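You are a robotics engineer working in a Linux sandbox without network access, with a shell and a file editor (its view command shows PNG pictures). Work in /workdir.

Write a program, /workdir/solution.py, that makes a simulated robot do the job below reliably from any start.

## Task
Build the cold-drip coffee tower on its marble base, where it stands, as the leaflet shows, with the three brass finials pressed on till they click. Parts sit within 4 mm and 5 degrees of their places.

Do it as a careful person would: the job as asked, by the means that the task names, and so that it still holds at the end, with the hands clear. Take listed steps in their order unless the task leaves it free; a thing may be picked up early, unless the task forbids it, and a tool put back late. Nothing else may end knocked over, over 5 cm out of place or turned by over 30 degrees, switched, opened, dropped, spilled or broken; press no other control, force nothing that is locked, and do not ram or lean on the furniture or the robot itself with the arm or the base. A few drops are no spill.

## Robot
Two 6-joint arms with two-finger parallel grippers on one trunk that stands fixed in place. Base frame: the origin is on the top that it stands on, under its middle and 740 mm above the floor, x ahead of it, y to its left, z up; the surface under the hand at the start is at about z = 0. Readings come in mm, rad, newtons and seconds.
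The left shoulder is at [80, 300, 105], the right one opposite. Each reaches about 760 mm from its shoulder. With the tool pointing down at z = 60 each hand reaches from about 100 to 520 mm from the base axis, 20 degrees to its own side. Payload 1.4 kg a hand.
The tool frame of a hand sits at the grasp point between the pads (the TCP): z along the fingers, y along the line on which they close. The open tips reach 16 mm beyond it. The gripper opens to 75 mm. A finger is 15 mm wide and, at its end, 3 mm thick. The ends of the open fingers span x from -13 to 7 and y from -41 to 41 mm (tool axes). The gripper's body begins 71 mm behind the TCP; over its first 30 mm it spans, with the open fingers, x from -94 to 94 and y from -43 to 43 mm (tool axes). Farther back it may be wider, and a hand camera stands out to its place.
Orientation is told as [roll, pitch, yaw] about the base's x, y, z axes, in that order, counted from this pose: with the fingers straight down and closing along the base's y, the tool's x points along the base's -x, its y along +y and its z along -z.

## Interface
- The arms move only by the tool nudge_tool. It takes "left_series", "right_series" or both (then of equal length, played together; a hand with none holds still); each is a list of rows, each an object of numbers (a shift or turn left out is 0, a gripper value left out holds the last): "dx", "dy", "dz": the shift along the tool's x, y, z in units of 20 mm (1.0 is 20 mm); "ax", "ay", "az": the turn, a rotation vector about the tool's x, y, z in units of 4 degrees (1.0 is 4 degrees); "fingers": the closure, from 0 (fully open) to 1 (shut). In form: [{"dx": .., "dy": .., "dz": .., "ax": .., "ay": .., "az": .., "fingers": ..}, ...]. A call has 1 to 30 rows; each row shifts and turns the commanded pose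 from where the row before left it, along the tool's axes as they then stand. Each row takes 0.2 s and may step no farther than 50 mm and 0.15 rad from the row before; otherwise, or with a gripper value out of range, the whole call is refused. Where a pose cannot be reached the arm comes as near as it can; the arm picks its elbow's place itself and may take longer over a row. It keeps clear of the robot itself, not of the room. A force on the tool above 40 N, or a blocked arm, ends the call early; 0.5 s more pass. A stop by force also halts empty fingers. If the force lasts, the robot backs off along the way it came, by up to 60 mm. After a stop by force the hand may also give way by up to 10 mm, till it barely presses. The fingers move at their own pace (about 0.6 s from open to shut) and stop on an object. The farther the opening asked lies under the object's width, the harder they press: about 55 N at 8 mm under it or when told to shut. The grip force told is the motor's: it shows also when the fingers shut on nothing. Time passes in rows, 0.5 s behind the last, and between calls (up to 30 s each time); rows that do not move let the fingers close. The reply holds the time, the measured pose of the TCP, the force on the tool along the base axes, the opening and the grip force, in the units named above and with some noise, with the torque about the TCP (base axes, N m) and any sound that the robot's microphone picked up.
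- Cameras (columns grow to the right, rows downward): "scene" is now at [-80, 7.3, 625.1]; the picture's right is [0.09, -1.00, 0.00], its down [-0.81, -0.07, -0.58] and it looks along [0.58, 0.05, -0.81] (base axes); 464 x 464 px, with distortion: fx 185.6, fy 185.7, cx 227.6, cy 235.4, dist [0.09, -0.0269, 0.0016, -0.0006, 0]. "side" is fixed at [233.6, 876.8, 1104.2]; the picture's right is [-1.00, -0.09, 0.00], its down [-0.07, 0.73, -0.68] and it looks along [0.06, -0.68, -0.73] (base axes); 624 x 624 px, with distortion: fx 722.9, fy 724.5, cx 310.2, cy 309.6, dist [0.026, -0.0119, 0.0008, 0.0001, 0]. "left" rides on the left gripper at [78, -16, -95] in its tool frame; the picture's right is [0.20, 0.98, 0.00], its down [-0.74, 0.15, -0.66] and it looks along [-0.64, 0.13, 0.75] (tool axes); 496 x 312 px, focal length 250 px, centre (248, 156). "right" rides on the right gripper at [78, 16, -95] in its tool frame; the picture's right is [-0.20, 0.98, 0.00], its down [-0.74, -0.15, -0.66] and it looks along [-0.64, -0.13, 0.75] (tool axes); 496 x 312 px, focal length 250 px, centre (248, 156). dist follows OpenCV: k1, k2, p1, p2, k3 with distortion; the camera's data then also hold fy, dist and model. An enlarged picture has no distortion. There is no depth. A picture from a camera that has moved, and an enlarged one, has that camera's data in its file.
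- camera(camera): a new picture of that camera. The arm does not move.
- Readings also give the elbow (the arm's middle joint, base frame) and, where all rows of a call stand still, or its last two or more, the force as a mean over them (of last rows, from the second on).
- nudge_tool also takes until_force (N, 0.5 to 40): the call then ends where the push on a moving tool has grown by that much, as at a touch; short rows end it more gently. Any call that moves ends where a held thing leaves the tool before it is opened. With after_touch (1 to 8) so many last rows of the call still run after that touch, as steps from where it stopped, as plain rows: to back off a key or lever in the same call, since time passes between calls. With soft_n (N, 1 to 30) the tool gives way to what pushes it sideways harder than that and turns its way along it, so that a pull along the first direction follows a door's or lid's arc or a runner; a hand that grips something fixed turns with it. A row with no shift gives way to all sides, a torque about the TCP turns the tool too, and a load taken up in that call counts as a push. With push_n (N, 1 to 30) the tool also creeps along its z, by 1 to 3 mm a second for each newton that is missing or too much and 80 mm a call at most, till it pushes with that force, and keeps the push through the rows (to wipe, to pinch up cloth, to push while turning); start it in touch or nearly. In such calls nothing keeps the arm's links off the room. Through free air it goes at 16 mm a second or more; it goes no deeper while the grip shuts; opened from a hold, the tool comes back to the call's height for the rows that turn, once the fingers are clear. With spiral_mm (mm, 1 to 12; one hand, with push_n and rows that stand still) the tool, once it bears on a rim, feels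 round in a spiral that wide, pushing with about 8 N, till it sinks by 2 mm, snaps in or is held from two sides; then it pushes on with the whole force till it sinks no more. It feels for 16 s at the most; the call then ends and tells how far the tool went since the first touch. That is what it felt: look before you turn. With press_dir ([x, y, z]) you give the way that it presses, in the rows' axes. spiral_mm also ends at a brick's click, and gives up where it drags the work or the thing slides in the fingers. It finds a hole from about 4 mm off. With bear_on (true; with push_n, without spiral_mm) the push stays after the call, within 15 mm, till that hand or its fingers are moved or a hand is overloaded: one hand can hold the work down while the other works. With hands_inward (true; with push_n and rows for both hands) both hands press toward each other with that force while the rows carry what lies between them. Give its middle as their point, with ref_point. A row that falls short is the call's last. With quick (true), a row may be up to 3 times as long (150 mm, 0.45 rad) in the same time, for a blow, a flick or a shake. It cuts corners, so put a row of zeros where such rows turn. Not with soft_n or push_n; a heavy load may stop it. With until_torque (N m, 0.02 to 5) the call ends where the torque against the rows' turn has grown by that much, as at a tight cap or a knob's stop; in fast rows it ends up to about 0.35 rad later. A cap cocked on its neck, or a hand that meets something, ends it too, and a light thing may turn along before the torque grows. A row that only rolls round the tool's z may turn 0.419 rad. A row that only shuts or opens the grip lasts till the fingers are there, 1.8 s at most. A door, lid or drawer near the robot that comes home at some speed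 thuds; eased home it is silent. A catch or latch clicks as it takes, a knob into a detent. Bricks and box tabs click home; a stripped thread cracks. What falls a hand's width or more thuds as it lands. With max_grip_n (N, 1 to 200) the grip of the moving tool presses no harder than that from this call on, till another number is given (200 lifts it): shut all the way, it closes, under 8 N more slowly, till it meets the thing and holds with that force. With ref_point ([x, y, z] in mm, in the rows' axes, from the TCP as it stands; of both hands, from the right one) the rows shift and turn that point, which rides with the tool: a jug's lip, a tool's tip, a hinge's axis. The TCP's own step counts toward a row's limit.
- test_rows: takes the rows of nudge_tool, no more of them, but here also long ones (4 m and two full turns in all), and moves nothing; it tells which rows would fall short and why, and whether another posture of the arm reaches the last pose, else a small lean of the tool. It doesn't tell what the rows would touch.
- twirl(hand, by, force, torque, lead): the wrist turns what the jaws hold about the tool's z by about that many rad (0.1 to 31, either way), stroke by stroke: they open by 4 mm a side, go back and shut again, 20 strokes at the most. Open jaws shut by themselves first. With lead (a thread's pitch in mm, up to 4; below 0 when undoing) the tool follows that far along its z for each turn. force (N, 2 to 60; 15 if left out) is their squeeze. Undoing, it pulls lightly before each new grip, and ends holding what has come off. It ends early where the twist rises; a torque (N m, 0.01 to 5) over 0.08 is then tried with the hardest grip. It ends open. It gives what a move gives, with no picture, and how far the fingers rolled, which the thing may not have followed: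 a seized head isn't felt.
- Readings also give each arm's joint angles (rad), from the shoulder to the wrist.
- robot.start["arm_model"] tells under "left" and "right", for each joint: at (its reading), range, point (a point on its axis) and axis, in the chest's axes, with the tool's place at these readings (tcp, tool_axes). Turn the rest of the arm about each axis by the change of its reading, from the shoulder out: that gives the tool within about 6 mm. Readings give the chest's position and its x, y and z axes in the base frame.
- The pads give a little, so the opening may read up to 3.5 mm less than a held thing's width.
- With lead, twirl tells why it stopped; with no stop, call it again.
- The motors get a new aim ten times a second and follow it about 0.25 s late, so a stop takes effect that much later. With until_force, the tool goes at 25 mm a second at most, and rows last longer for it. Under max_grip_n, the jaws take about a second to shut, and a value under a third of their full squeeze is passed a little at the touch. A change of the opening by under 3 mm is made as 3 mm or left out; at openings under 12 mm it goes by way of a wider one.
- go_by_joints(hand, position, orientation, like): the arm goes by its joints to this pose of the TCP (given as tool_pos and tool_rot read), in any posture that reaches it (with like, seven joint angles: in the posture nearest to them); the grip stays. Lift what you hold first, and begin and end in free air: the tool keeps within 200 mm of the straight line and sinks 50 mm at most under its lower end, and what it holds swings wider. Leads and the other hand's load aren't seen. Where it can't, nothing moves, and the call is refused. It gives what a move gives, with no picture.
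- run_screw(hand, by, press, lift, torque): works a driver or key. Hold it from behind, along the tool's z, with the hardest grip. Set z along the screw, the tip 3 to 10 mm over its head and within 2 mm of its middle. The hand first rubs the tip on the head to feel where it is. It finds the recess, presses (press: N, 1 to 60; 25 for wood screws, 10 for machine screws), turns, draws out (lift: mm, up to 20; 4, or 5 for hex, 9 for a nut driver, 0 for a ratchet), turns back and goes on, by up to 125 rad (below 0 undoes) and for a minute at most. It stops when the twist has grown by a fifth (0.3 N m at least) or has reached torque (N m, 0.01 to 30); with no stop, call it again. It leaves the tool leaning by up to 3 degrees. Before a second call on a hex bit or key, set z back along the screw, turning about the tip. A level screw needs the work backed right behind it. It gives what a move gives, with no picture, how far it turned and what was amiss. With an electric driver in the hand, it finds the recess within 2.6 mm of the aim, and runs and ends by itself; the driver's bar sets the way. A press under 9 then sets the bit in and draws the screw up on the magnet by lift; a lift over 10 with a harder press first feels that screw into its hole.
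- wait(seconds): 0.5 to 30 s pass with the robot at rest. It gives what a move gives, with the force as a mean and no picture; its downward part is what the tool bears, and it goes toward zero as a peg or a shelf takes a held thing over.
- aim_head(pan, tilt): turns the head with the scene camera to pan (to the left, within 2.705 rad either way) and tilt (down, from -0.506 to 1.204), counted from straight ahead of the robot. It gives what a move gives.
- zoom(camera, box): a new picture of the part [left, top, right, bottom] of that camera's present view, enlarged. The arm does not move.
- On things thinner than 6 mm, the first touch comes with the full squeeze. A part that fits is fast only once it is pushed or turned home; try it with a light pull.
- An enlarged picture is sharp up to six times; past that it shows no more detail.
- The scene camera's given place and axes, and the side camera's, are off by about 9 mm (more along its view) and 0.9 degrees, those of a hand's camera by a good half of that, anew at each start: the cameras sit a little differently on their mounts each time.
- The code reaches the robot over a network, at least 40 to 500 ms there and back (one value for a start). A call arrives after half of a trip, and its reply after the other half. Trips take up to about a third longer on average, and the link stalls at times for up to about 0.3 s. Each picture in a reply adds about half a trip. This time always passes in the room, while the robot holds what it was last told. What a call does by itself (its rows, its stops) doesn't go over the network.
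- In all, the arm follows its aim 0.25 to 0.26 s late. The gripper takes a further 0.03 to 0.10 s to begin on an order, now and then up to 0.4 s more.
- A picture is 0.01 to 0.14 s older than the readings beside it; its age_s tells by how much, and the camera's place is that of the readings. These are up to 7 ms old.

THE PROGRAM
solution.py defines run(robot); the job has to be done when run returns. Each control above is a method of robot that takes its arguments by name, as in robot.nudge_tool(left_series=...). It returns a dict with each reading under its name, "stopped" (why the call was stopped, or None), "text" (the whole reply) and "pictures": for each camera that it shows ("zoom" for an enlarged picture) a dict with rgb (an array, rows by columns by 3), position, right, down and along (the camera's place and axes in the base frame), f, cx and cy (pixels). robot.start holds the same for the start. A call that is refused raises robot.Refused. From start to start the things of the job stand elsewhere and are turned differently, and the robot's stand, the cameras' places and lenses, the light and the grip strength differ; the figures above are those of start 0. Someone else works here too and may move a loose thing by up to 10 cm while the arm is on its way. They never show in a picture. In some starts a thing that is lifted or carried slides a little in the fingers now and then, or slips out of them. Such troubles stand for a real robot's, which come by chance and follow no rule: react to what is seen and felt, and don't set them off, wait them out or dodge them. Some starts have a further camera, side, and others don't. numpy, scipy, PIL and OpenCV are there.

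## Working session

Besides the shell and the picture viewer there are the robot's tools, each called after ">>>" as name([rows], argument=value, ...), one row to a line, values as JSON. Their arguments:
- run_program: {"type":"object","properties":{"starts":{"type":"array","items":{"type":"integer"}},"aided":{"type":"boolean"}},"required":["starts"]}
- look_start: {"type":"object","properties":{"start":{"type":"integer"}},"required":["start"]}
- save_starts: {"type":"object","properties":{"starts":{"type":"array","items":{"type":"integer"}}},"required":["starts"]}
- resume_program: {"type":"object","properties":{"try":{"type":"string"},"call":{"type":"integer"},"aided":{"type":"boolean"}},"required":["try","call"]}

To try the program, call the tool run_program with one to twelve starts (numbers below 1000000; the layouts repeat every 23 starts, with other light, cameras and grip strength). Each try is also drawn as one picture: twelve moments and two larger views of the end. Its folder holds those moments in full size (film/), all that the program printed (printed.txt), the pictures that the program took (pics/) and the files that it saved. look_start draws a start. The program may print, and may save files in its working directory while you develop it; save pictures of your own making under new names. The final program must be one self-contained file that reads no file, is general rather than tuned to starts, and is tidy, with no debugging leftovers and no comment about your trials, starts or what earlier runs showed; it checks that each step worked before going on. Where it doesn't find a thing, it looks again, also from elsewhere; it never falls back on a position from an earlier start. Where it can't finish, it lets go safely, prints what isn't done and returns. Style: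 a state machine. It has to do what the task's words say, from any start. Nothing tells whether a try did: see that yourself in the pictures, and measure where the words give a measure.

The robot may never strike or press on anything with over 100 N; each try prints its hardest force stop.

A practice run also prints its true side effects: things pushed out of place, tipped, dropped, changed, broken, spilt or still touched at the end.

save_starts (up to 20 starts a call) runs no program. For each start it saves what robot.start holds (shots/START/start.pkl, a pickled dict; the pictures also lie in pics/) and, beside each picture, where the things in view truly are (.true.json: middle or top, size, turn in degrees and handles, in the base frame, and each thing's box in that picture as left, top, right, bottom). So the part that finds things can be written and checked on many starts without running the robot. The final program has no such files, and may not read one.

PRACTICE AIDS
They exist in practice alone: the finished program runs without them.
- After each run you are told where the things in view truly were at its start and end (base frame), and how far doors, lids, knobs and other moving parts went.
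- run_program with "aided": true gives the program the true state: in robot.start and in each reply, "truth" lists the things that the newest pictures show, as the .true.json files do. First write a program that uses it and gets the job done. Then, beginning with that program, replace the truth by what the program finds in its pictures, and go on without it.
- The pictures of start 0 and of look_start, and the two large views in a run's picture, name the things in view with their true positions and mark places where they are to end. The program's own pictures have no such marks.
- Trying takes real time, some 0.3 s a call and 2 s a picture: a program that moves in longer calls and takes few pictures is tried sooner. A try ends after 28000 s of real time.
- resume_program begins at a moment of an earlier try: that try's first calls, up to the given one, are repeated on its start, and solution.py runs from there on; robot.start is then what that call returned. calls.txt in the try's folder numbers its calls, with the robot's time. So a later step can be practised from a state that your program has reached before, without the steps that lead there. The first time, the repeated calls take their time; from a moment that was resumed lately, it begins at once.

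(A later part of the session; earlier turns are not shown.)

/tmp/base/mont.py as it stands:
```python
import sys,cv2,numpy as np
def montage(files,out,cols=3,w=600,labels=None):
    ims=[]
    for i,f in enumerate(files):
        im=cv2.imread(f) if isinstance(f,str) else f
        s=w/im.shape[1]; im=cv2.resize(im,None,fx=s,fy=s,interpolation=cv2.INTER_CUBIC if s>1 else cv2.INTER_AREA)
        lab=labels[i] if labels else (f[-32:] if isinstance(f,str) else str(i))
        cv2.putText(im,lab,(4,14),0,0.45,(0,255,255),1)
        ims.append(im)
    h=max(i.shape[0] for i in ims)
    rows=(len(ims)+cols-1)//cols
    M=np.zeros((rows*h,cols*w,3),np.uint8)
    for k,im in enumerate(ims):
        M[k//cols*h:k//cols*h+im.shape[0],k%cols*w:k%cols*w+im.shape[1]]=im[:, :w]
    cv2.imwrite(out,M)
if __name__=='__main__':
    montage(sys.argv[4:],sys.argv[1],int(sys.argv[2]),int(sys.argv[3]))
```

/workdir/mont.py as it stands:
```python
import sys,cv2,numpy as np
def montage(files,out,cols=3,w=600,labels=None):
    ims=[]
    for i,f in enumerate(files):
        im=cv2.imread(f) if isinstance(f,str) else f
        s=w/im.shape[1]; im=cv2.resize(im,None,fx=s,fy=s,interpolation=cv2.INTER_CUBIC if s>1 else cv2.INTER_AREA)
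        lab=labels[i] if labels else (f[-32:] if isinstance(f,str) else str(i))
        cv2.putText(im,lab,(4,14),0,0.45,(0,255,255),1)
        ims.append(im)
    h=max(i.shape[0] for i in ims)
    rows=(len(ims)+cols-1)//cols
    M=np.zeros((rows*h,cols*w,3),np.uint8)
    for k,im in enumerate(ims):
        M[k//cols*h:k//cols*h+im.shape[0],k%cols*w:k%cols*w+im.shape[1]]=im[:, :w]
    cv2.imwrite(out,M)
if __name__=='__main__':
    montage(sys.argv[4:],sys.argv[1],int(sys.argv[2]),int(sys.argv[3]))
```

View /workdir/runs/031_start190/film.png

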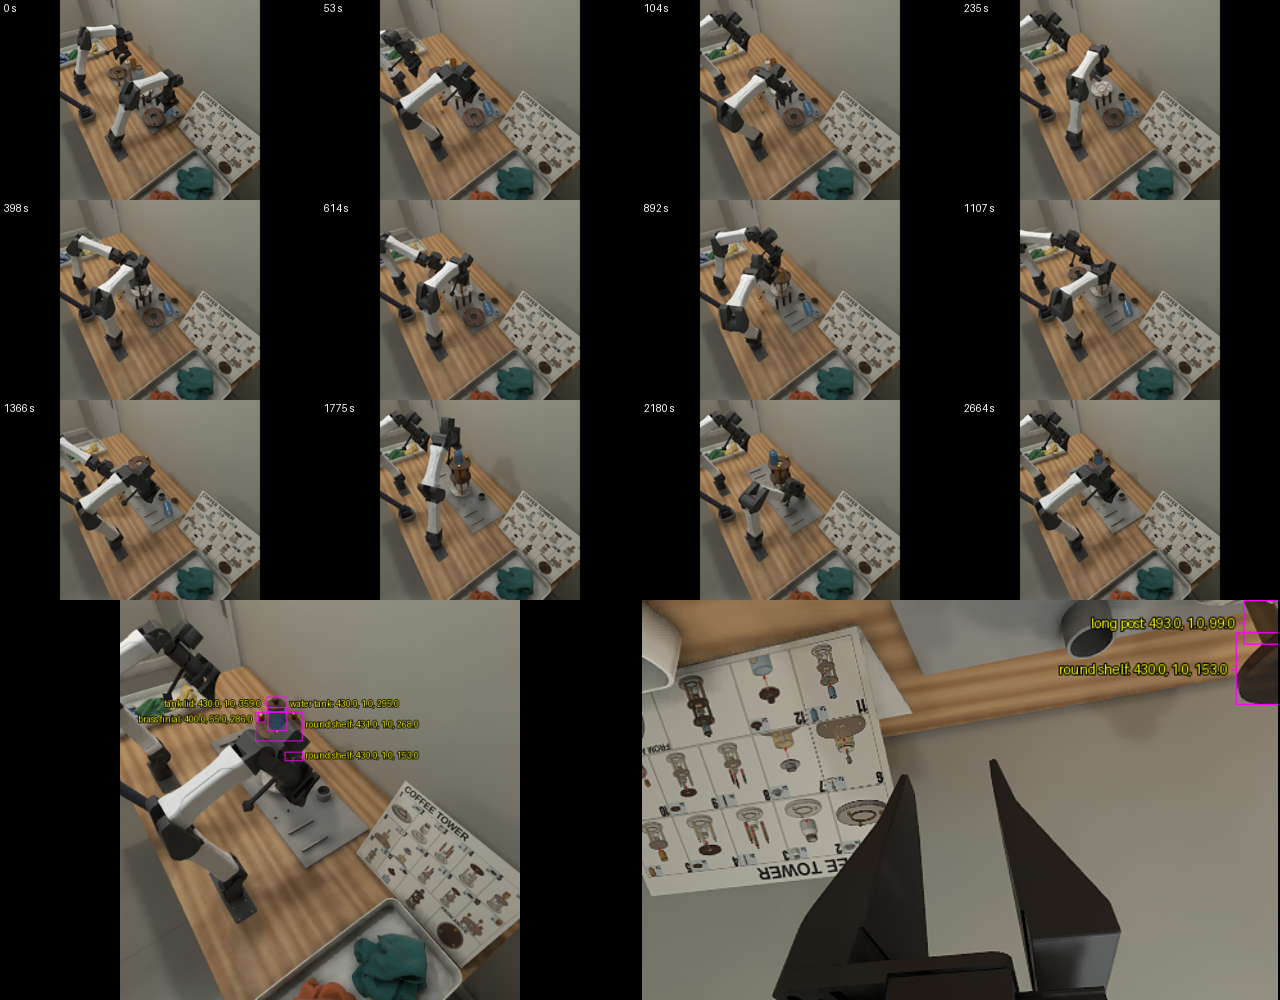

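```bash
cd /workdir; sed -n 730,900p runs/031_start190/log.txt | cut -c1-190
```

```text
   v214 r lock 0.77 shelf:0.79 finial:0.83 short:0.84 shelf:0.88
   offset [-0.1  0.2  0.4] [ 0.3 -0.2 -0. ] F [ 0.13  0.26 -0.7 ] doubt 0.31
[CHOOSE] t=1490 cpu=265 call=760
water tank right cost 1.5 slant 75 from [ 466. -302.   35.] [ 0.29  0.96 -0.  ] rest False
[REACH] t=1490 cpu=267 call=760
   WIDE water tank 0.52 0.63 [-10.5   4.6  -8.6] [ 5.8 -1.7 -4.5] [0. 0. 0.] [0. 0. 0.]
   v215 r lock 0.5 water:0.63 lid:0.75
[GRASP] t=1508 cpu=269 call=764
   steer [-7.6 -2.5 -1.5] [ 5.7 -1.8 -5. ]
   steer [-0.4  0.9  1.6] [ 0.3 -0.2 -0.1]
   steer [  3.7  -5.  -21.3] [ 0.3 -0.2 -0.1]
   v216 r lock 0.58 water:0.48
   steer [  1.1  -4.5 -16.5] [-0.   0.6 -0.2]
   steer [0.2 1.  0.9] [-0.2 -0.1 -0.1]
   steer [ 1.8 -0.6  0.6] [-0.2 -0.4  0.2]
   gap 55.8 for 56
   steer [ 0.  0. 46.] [0. 0. 0.]
   steer [1.7 0.1 5.2] [ 0.1 -0.7 -0. ]
   steer [ 0.4 -0.3  1.5] [ 0.1 -0.3 -0.1]
   v217 r lock None water:0.51
   in hand [0.3 0.2 0.5] [-0.2  0.   0.1] gap 55.8
[CARRY] t=1526 cpu=272 call=776
   v218 r lock 0.84 water:0.58 shelf:0.85
   v219 l lock 0.68 water:0.28 shelf:0.66
   offset [-1.4 -2.3 41.3] [-1.2  0.6  0.1] F [-0.19  0.01 -1.07] doubt 1.93
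   v220 l lock 0.79 shelf:0.84 water:0.67 short:0.83
   offset [-8.8 -6.7 41.4] [-2.2  5.3  0.2] F [-0.03 -0.26 -0.87] doubt 0.82
[SEAT] t=1555 cpu=277 call=786
   steer [ 2.2  3.9 -3.7] [ 2.2 -5.3 -0.2]
   steer [-1.  -0.3  4.8] [ 0.6 -0.7  0.1]
   v221 r lock 0.83 water:0.57 shelf:0.87
   v222 l lock 0.79 shelf:0.83 water:0.68 short:0.85
   offset [-0.4 -0.7 33. ] [-1.   0.8 -0. ] F [ 0.33  0.37 -0.94] doubt 0.62
   steer [-0.6 -0.6  1.9] [ 1.  -0.8  0. ]
   steer [-0.8  0.3  0.2] [0.1 0.  0.1]
   steer [-0.5 -0.1  0.2] [0.1 0.  0.1]
   aim 29.8 reads [-0.2 -0.7 29.3] [-0.2  0.   0. ] F [-0.5 -0.3 -1.3]
   aim 24.3 reads [-0.3 -0.8 24.3] [-0.1 -0.1 -0.1] F [1.1 1.4 0.6]
   aim 12.3 reads [ 0.2 -0.2 11.7] [-0.1 -0.1 -0.1] F [ 0.7 -0.3 -1.1]
   aim -0.3 reads [0.4 0.  0.4] [-0.  -0.2 -0. ] F [0.7 0.6 0.7]
   v223 r lock 0.85 shelf:0.87 water:0.58 short:0.81 short:0.87 short:0.87
   v224 l lock 0.76 water:0.72 shelf:0.83 short:0.83
   offset [-0.   0.5 -0.7] [ 0.7 -0.   0.1] F [ 0.55  0.34 -0.28] doubt 0.71
[RELEASE] t=1576 cpu=284 call=800
[CHECK] t=1584 cpu=284 call=803
   v225 r lock 0.74 shelf:0.86 water:0.71 short:0.88 short:0.89
   WIDE water tank 0.68 0.83 [-1.   0.8 -1.8] [ 1.2 -1.8 -0. ] [0. 0. 0.] [0. 0. 0.]
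   v226 l lock 0.6 water:0.83 shelf:0.84 short:0.84
   offset [-0.8  2.9 -0.8] [ 1.   0.3 -0. ] F [0.63 0.05 0.15] doubt 0.85
[CHOOSE] t=1585 cpu=285 call=806
lid right cost 2.5 slant 60 from [ 569. -241.   20.] [0.2  0.   0.98] rest False
[REACH] t=1585 cpu=285 call=806
   v227 r lock 0.76 lid:0.81
[GRASP] t=1606 cpu=286 call=812
   steer [-9.5  0.2 -7.2] [0.3 1.2 0.1]
   steer [-1.   0.1  2.1] [-0.3 -0.2 -0.1]
   steer [ 11.2   4.9 -18. ] [-0.3 -0.2 -0.1]
   v228 r lock 0.74 lid:0.74
   steer [ 10.1   2.7 -14.4] [-0.  -0.5 -0.1]
   steer [-1.9 -0.3 -3.9] [-0.1  0.6  0.1]
   steer [ 0.3  0.3 -0. ] [-0.1 -0.1 -0. ]
   gap 18.6 for 19.6
   steer [ 0.  0. 21.] [0. 0. 0.]
   steer [1.6 0.  5.3] [ 0.1 -0.9  0. ]
   steer [0.5 0.  2.3] [ 0.  -0.2  0.1]
   v229 r lock 0.83 lid:0.78
   in hand [-0.6 -0.2  0.2] [ 0.1 -0.  -0.3] gap 18.6
[CARRY] t=1620 cpu=287 call=823
   v230 r lock 0.58 lid:0.80 water:0.58
   v231 l lock 0.62 lid:0.84 water:0.60 shelf:0.86
   offset [-1.8 -2.4 40.1] [ 1.9 -2.5 -0.1] F [-0.46 -0.72  2.36] doubt 0.71
[SEAT] t=1638 cpu=290 call=830
   steer [  3.1   3.4 -26.6] [-1.9  2.5  0.1]
   steer [  0.5   0.1 -26.4] [-2.5  3.6 -0.1]
   v232 r lock 0.57 lid:0.80 water:0.57
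   v233 l lock 0.59 lid:0.85 water:0.60 shelf:0.86
   offset [ 0.5 -0.4 40.5] [ 1.4 -2.4  0.1] F [-1.34 -1.41  2.23] doubt 0.65
   steer [  0.7   1.1 -30.1] [-1.4  2.4 -0.1]
   steer [ -0.5  -0.6 -30. ] [-1.5  2.7 -0.1]
   steer [ -0.4  -1.  -29.7] [-1.6  2.7 -0.1]
   steer [ -0.6  -0.4 -29.4] [-1.6  2.7 -0.1]
   aim 34.9 reads [ 1.3  1.  38.2] [ 1.1 -2.3 -0.1] F [-2.1 -2.   6.1]
   aim 29.9 reads [ 3.7  3.6 38.7] [ 1.4 -2.4  0.1] F [-2.  -0.7  7.2]
   push 2.5 reads [ 0.  -0.7 37.2] [ 0.6 -2.  -0.1] F [-0.4 -0.6  7.5]
   push 0.75 reads [ 0.5 -0.4 38.1] [ 0.9 -2.  -0.2] F [-0.4 -0.8  6.8]
   push 1.5 reads [ 0.  -0.3 37.7] [ 1.  -1.9  0.1] F [-1.9 -0.7  6.2]
   push 3 reads [ 0.3 -0.7 37. ] [ 0.8 -1.9 -0.3] F [-1.  -0.8  9.2]
   push 4.5 reads [-0.4 -0.5 35.8] [ 0.4 -1.7 -0.2] F [-1.4 -1.6  8.7]
   push 6 reads [-0.5 -1.3 35.2] [ 0.4 -1.5 -0.1] F [-0.2 -0.6 10.6]
SETBACK lid the part does not go into its place
[RECOVER] t=1691 cpu=292 call=847
   v234 r lock 0.55 lid:0.79
[CARRY] t=1696 cpu=293 call=851
   v235 r lock 0.56 lid:0.80 water:0.54
   v236 l lock 0.6 lid:0.76 water:0.56 shelf:0.89
   offset [ 2.3  2.  40.3] [ 2.  -3.1 -0. ] F [-0.08 -0.2   3.16] doubt 0.79
[SEAT] t=1712 cpu=295 call=858
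   steer [ -0.7  -1.  -26.7] [-2.   3.1  0. ]
   steer [ -0.4  -1.5 -25.9] [-2.5  3.8  0. ]
   v237 r lock 0.56 lid:0.78 water:0.57
   v238 l lock 0.6 lid:0.78 water:0.57 shelf:0.89
   offset [ 1.9  2.  40.1] [ 1.7 -2.7  0. ] F [-0.6  -0.42  2.09] doubt 0.75
   steer [ -0.5  -1.2 -29.6] [-1.7  2.7 -0. ]
   steer [ -0.8  -0.8 -29.3] [-1.9  3.  -0. ]
   steer [ -0.4  -1.1 -29.2] [-2.   3.1 -0.1]
   steer [ -0.6  -0.8 -29.2] [-1.9  3.  -0.1]
   aim 34.9 reads [ 2.4  1.4 38.5] [ 1.1 -2.2  0.1] F [-1.  -1.1  5.6]
   push 2.5 reads [ 1.6  1.3 37.2] [ 0.9 -2.2 -0. ] F [-0.7 -1.4  7.6]
   push 0.75 reads [ 1.2  0.8 38.4] [ 1.2 -2.1  0.3] F [ 0.6 -0.4  7.1]
   push 1.5 reads [ 0.6  0.8 37.9] [ 1.  -1.9  0.2] F [-0.9 -0.5  7.1]
   push 3 reads [-0.1  0.6 36.8] [ 0.9 -2.  -0. ] F [-1.  -0.5  7.5]
   push 4.5 reads [-0.4 -0.3 36. ] [ 0.6 -1.6  0.2] F [-1.  -0.8 10.1]
   push 6 reads [ 0.1 -0.7 35.2] [ 0.6 -1.8  0.1] F [-0.4  0.1  9.9]
SETBACK lid the part does not go into its place
[RECOVER] t=1761 cpu=296 call=874
   v239 r lock 0.59 lid:0.79
[CARRY] t=1766 cpu=297 call=878
   v240 r lock 0.56 lid:0.80 water:0.58
   v241 l lock 0.65 lid:0.80 water:0.60 shelf:0.86
   offset [ 1.2  0.6 40.2] [ 1.9 -2.9 -0. ] F [ 0.12 -0.08  2.99] doubt 0.64
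[SEAT] t=1783 cpu=299 call=885
   steer [  0.3   0.4 -26.7] [-1.9  2.9  0. ]
   steer [  0.3  -0.7 -25.7] [-2.4  3.6 -0.1]
   v242 r lock 0.56 lid:0.80 water:0.56
   v243 l lock 0.67 lid:0.81 water:0.63 shelf:0.86
   offset [ 1.5  0.6 40.1] [ 1.8 -2.7  0. ] F [-1.14 -0.5   2.13] doubt 0.59
   steer [ -0.1   0.3 -29.6] [-1.8  2.7 -0. ]
   steer [  0.2  -0.9 -29.1] [-1.9  3.1 -0.1]
   steer [ -0.3  -0.9 -29.1] [-2.1  3.2 -0.1]
   steer [ -0.6  -0.2 -29.3] [-2.   3.1  0.1]
   aim 34.9 reads [ 2.3  2.4 38.6] [ 1.4 -2.5  0.2] F [-0.8 -0.9  8. ]
   push 2.5 reads [ 1.5  1.3 37.4] [ 1.2 -2.3  0.2] F [-0.7  0.   7.7]
   push 0.75 reads [ 1.6  1.4 38.5] [ 1.1 -2.4  0.4] F [-1.  -0.3  7.7]
   push 1.5 reads [ 0.5  1.7 37.9] [ 1.4 -2.3  0.6] F [ 0.1 -0.4  7.9]
   push 3 reads [ 0.3  0.5 36.9] [ 1.  -2.   0.2] F [-1.9  0.4  8.1]
   push 4.5 reads [-0.3  0.7 36. ] [ 1.1 -1.8  0.1] F [-0.8 -0.7 10.3]
   push 6 reads [-0.2  0.2 35.5] [ 0.9 -1.7  0.1] F [-1.5 -0.9 11.2]
SETBACK lid the part does not go into its place
[RECOVER] t=1832 cpu=300 call=901
   v244 r lock 0.54 lid:0.79
[CARRY] t=1836 cpu=303 call=905
   v245 r lock 0.8 lid:0.77 mat:0.77
[SEAT] t=1850 cpu=305 call=909
   steer [ 2.  -1.  -7.8] [-0.   0.1 -0.3]
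   steer [1.5 0.1 1. ] [ 0.1 -0.2  0.1]
   v246 r lock 0.81 mat:0.81 lid:0.77
   v247 l lock 0.83 mat:0.86
   offset [-1.1  0.1  3.9] [-0.2 -0.   0. ] F [-0.53 -0.19 -0.15] doubt 0.61
   steer [ 1.1 -0.2 -0.9] [ 0.2  0.  -0. ]
   steer [-0.9 -1.3 -0.3] [-0.3  0.2 -0.1]
   steer [-0.1 -0.   1.2] [ 0.  -0.  -0.2]
   aim -3.0 reads [0.6 0.  0.2] [ 0.1 -0.2 -0.2] F [-0.4 -0.6  0.6]
[RELEASE] t=1861 cpu=306 call=917
[CHECK] t=1866 cpu=306 call=920
   v248 r lock 0.66 lid:0.67 mat:0.75
   v249 l lock 0.84 mat:0.86
   offset [ 0.3 -0.  -0.5] [-0.6  3.2  0. ] F [ 0.6  -0.01  0.21] doubt 0.91
[CHOOSE] t=1867 cpu=307 call=923
[FIND] t=1867 cpu=307 call=923
   v250 r lock 0.74 
   set_928 1
   holder lid 0
   holder lid 30.446043165467625
   v251 r lock None 
[CHOOSE] t=1876 cpu=308 call=928
lid right cost 2.8 slant 65 from [ 504. -163.   61.] [0.07 0.01 1.  ] rest False
[REACH] t=1876 cpu=308 call=928
   v252 r lock 0.73 lid:0.70
[GRASP] t=1888 cpu=309 call=933
   steer [ 0.7 -0.4 -0.3] [-0.3  0.2 -0. ]
   steer [ 17.4   4.1 -16.9] [-0.3  0.2 -0. ]
```

```bash
cd /workdir/runs/031_start190; python ../../mont.py ../../v/m1.png 4 400 v215.jpg v216.jpg v217.jpg v218.jpg v219.jpg v220.jpg v222.jpg v224.jpg v226.jpg v231.jpg v233.jpg v243.jpg; sed -n 900,1243p log.txt | grep -v "steer\|aim\|push" | cut -c1-170 | head -150
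```

```text
   v253 r lock 0.77 lid:0.74
   gap 18.6 for 19.6
   v254 r lock 0.78 lid:0.76
   in hand [ 0.1 -0.  -0.1] [-0.1 -0.3  0. ] gap 18.6
[CARRY] t=1900 cpu=310 call=942
   v255 r lock 0.24 lid:0.76 water:0.26
   v256 l lock 0.45 lid:0.81 water:0.35 shelf:0.85
   offset [ 1.2 -0.9 36.9] [ 1.3 -2.2 -0.3] F [-0.53 -0.58  0.24] doubt 0.66
[SEAT] t=1919 cpu=313 call=949
   v257 r lock 0.19 lid:0.75 water:0.19
   v258 l lock 0.41 lid:0.79 water:0.35 shelf:0.89
   offset [ 2.5  2.7 31.5] [ 1.3 -1.6 -0.1] F [-0.81 -0.6   1.45] doubt 0.64
SETBACK lid what is to bear the part is not as it was
[RECOVER] t=1925 cpu=315 call=954
   v259 r lock 0.33 lid:0.76
[CARRY] t=1932 cpu=317 call=958
   v260 r lock 0.82 lid:0.74 mat:0.82
[SEAT] t=1952 cpu=318 call=963
   v261 r lock 0.83 lid:0.75 mat:0.83
   v262 l lock 0.83 mat:0.86
   offset [-0.1  0.   7.1] [-0.2 -0.2  0.2] F [ 0.04  0.04 -0.03] doubt 0.56
[RELEASE] t=1960 cpu=319 call=969
[CHECK] t=1965 cpu=319 call=972
   v263 r lock 0.65 lid:0.71 mat:0.71
   v264 l lock 0.83 mat:0.87
   offset [-0.5  0.2 -0.8] [ 0.4  4.3 -0. ] F [ 0.6  -0.19 -0.32] doubt 0.84
[CHOOSE] t=1966 cpu=320 call=975
[CHECK] t=1966 cpu=320 call=975
   v265 r lock 0.73 shelf:0.84 long:0.87 short:0.84
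   v266 l lock None 
   offset [-1.   2.7 -1.1] [  -0.3    0.4 -134.5] F [ 0.6  -0.19 -0.32] doubt 0.26
   v267 l lock 0.47 water:0.63 shelf:0.82
   offset [ 1.6  6.3 -1.3] [  -0.2   -0.  -134.6] F [ 0.43  0.11 -0.17] doubt 0.71
   v268 l lock 0.73 water:0.68 shelf:0.83
   offset [ 2.1  6.5 -1.3] [  -0.4   -0.2 -134.5] F [ 0.01  0.08 -0.19] doubt 0.62
SETBACK water tank the part sits askew
[RECOVER] t=1986 cpu=323 call=984
[CHOOSE] t=1986 cpu=323 call=984
[FIND] t=1986 cpu=323 call=984
   v269 r lock 0.75 
   set_991 1
   holder lid 0
   holder lid 36.709580838323355
   v270 r lock None 
[CHOOSE] t=2003 cpu=324 call=991
water tank left cost 1.1 slant 70 from [430.   4. 294.] [0. 0. 1.] rest False
[REACH] t=2003 cpu=326 call=991
   v271 l lock 0.81 water:0.85 shelf:0.84 finial:0.83 finial:0.82
[GRASP] t=2018 cpu=327 call=995
   v272 l lock 0.82 water:0.83
   gap 55.5 for 56
   v273 l lock None water:0.75
   in hand [-0.1 -0.3 -1.5] [-0.2  0.1 -0.4] gap 55.5
[CARRY] t=2034 cpu=327 call=1006
   v274 l lock None water:0.74
   v275 r lock 0.74 water:0.63 shelf:0.71
   offset [ 0.2  2.5 40.6] [0.7 0.7 0.2] F [ 0.74 -0.34 -0.11] doubt 0.44
[SEAT] t=2044 cpu=329 call=1012
   v276 l lock None water:0.74
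   v277 r lock 0.75 water:0.62 shelf:0.69
   offset [ 0.2  1.1 37.4] [ 0.2  0.  -0.1] F [ 0.77 -0.33 -0.2 ] doubt 0.42
   v278 l lock 0.82 water:0.78 shelf:0.83
   v279 r lock 0.79 water:0.59 shelf:0.82
   offset [-0.9 -1.2  0.3] [-0.3  0.   0.2] F [ 0.31 -0.31 -0.4 ] doubt 0.69
[RELEASE] t=2062 cpu=332 call=1026
[CHECK] t=2069 cpu=332 call=1029
   v280 l lock 0.68 water:0.86 shelf:0.82
   v281 r lock 0.57 water:0.69 shelf:0.83
   offset [-2.9 -0.5 -1.6] [0.2 0.  0. ] F [ 0.2  -0.15  0.24] doubt 0.40
   v282 r lock 0.78 shelf:0.86 water:0.84 short:0.82
   offset [-4.1  1.9 -0.9] [-1.1  0.3  0. ] F [ 0.13 -0.39  0.18] doubt 0.68
   v283 r lock 0.75 shelf:0.87 water:0.78 short:0.89
   offset [-3.9 -1.  -1.8] [-0.6  2.2 -0. ] F [-0.01 -0.48  0.19] doubt 1.01
[CHOOSE] t=2087 cpu=336 call=1038
lid right cost 3.1 slant 65 from [ 503. -164.   61.] [ 0.08 -0.01  1.  ] rest False
[REACH] t=2087 cpu=336 call=1038
   v284 r lock 0.75 lid:0.71
[GRASP] t=2103 cpu=337 call=1044
   v285 r lock 0.77 lid:0.70
   gap 18.6 for 19.6
   v286 r lock 0.76 lid:0.75
   in hand [ 0.5  0.1 -0.3] [-0.2  0.   0.3] gap 18.6
[CARRY] t=2116 cpu=338 call=1053
   v287 r lock 0.42 lid:0.76 water:0.37
   v288 l lock 0.35 lid:0.79 water:0.25 shelf:0.47
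   offset [ 2.3 -1.7 25.3] [ 0.2 -0.8 -0.2] F [-0.18 -1.   -0.78] doubt 1.29
SETBACK lid what is to bear the part is not as it was
[RECOVER] t=2131 cpu=340 call=1059
   v289 r lock 0.28 lid:0.76
[CARRY] t=2137 cpu=341 call=1063
   v290 r lock 0.42 lid:0.76 water:0.37
   v291 l lock 0.23 water:0.25 lid:0.84 shelf:0.55
   offset [ 3.6  0.1 24.9] [ 0.1 -0.9 -0.5] F [1.24 0.25 1.05] doubt 1.27
SETBACK lid what is to bear the part is not as it was
[RECOVER] t=2154 cpu=344 call=1070
   v292 r lock 0.24 lid:0.77
[CARRY] t=2160 cpu=346 call=1074
   v293 r lock 0.82 lid:0.76 mat:0.82
[SEAT] t=2176 cpu=348 call=1078
   v294 r lock 0.84 lid:0.76 mat:0.85
   v295 l lock 0.83 mat:0.85
   offset [-0.2 -0.2  5.3] [ 0.1 -0.3  0.1] F [0.23 0.32 0.34] doubt 0.55
[RELEASE] t=2184 cpu=349 call=1084
[CHECK] t=2189 cpu=349 call=1087
   v296 r lock 0.63 lid:0.81 mat:0.69
   v297 l lock 0.84 mat:0.87
   offset [ 0.  -1.4 -0. ] [-3.   2.4  0. ] F [ 0.06  0.35 -0.29] doubt 0.69
[CHOOSE] t=2190 cpu=350 call=1090
[CHECK] t=2190 cpu=350 call=1090
   v298 l lock 0.8 shelf:0.80
   v299 r lock 0.86 short:0.84 shelf:0.89
   offset [-3.9 -1.  -1.8] [  -2.9    0.3 -135. ] F [ 0.06 -0.37 -0.23] doubt 1.01
   v300 r lock 0.45 water:0.25 shelf:0.81 short:0.83
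   offset [-3.9 -1.  -1.8] [  -2.9    0.3 -135. ] F [-0.04 -0.11 -0.19] doubt 2.24
   WIDE water tank 0.34 0.65 [-23.5  18.9  -4.4] [-0.9 -1.6  0.2] [0. 0. 0.] [0. 0. 0.]
   v301 r lock 0.47 water:0.65 shelf:0.81
   offset [-28.1  18.1  -7.9] [  -1.5   -1.6 -134.9] F [0.05 0.   0.03] doubt 0.80
SETBACK water tank the part sits askew
[RECOVER] t=2217 cpu=355 call=1101
[CHOOSE] t=2217 cpu=355 call=1101
water tank left cost 1.6 slant 70 from [400.  18. 288.] [0.01 0.03 1.  ] rest False
[REACH] t=2217 cpu=356 call=1101
   v302 l lock 0.74 shelf:0.87 water:0.77 finial:0.86 short:0.82 finial:0.78 short:0.89
[GRASP] t=2232 cpu=357 call=1105
   v303 l lock 0.8 water:0.73
   gap 55.5 for 56
   v304 l lock 0.82 water:0.68
   in hand [-2.7 -0.1 -0.9] [ 0.1  0.1 -0. ] gap 55.5
[CARRY] t=2248 cpu=360 call=1115
   v305 l lock 0.83 water:0.68 shelf:0.87
   v306 r lock 0.83 shelf:0.86 water:0.63 short:0.85
   offset [-2.8  1.  39.9] [ 1.   0.5 -0.5] F [-0.01  0.06 -0.73] doubt 0.44
[SEAT] t=2266 cpu=364 call=1121
   v307 l lock 0.81 water:0.67 shelf:0.87
   v308 r lock 0.83 shelf:0.86 water:0.63 short:0.85
   offset [-0.3 -2.9 36. ] [-0.1  0.  -0.5] F [ 0.27 -0.22 -0.61] doubt 0.28
   WIDE water tank 0.57 0.82 [-1.5 -9.8  0.4] [5.3 0.1 2. ] [ 33.4 -19.1 -43.7] [-10.4 -18.3   0. ]
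   v309 l lock 0.82 shelf:0.84 water:0.82 short:0.87 short:0.87 short:0.85
   v310 r lock 0.82 shelf:0.86 water:0.27 short:0.83
   offset [ 32.8 -30.4 -42.8] [ -5.3 -18.9   1.5] F [ 0.29  0.11 -0.56] doubt 1.23
   v311 r lock 0.74 shelf:0.81 water:0.34
   offset [ 32.7 -30.4 -42.8] [ -5.3 -18.9   1.5] F [-0.06  0.26 -0.43] doubt 1.94
   v312 r lock 0.79 shelf:0.77 water:0.26 short:0.86
   offset [ 32.7 -30.4 -42.9] [ -5.3 -18.9   1.5] F [ 0.19 -0.08 -0.68] doubt 2.45
SETBACK water tank the part is not in its place
[RECOVER] t=2305 cpu=375 call=1142
   v313 l lock None water:0.52
[CARRY] t=2314 cpu=384 call=1146
   v314 l lock 0.87 water:0.71 mat:0.87
SETBACK water tank the part has slid in the fingers
```

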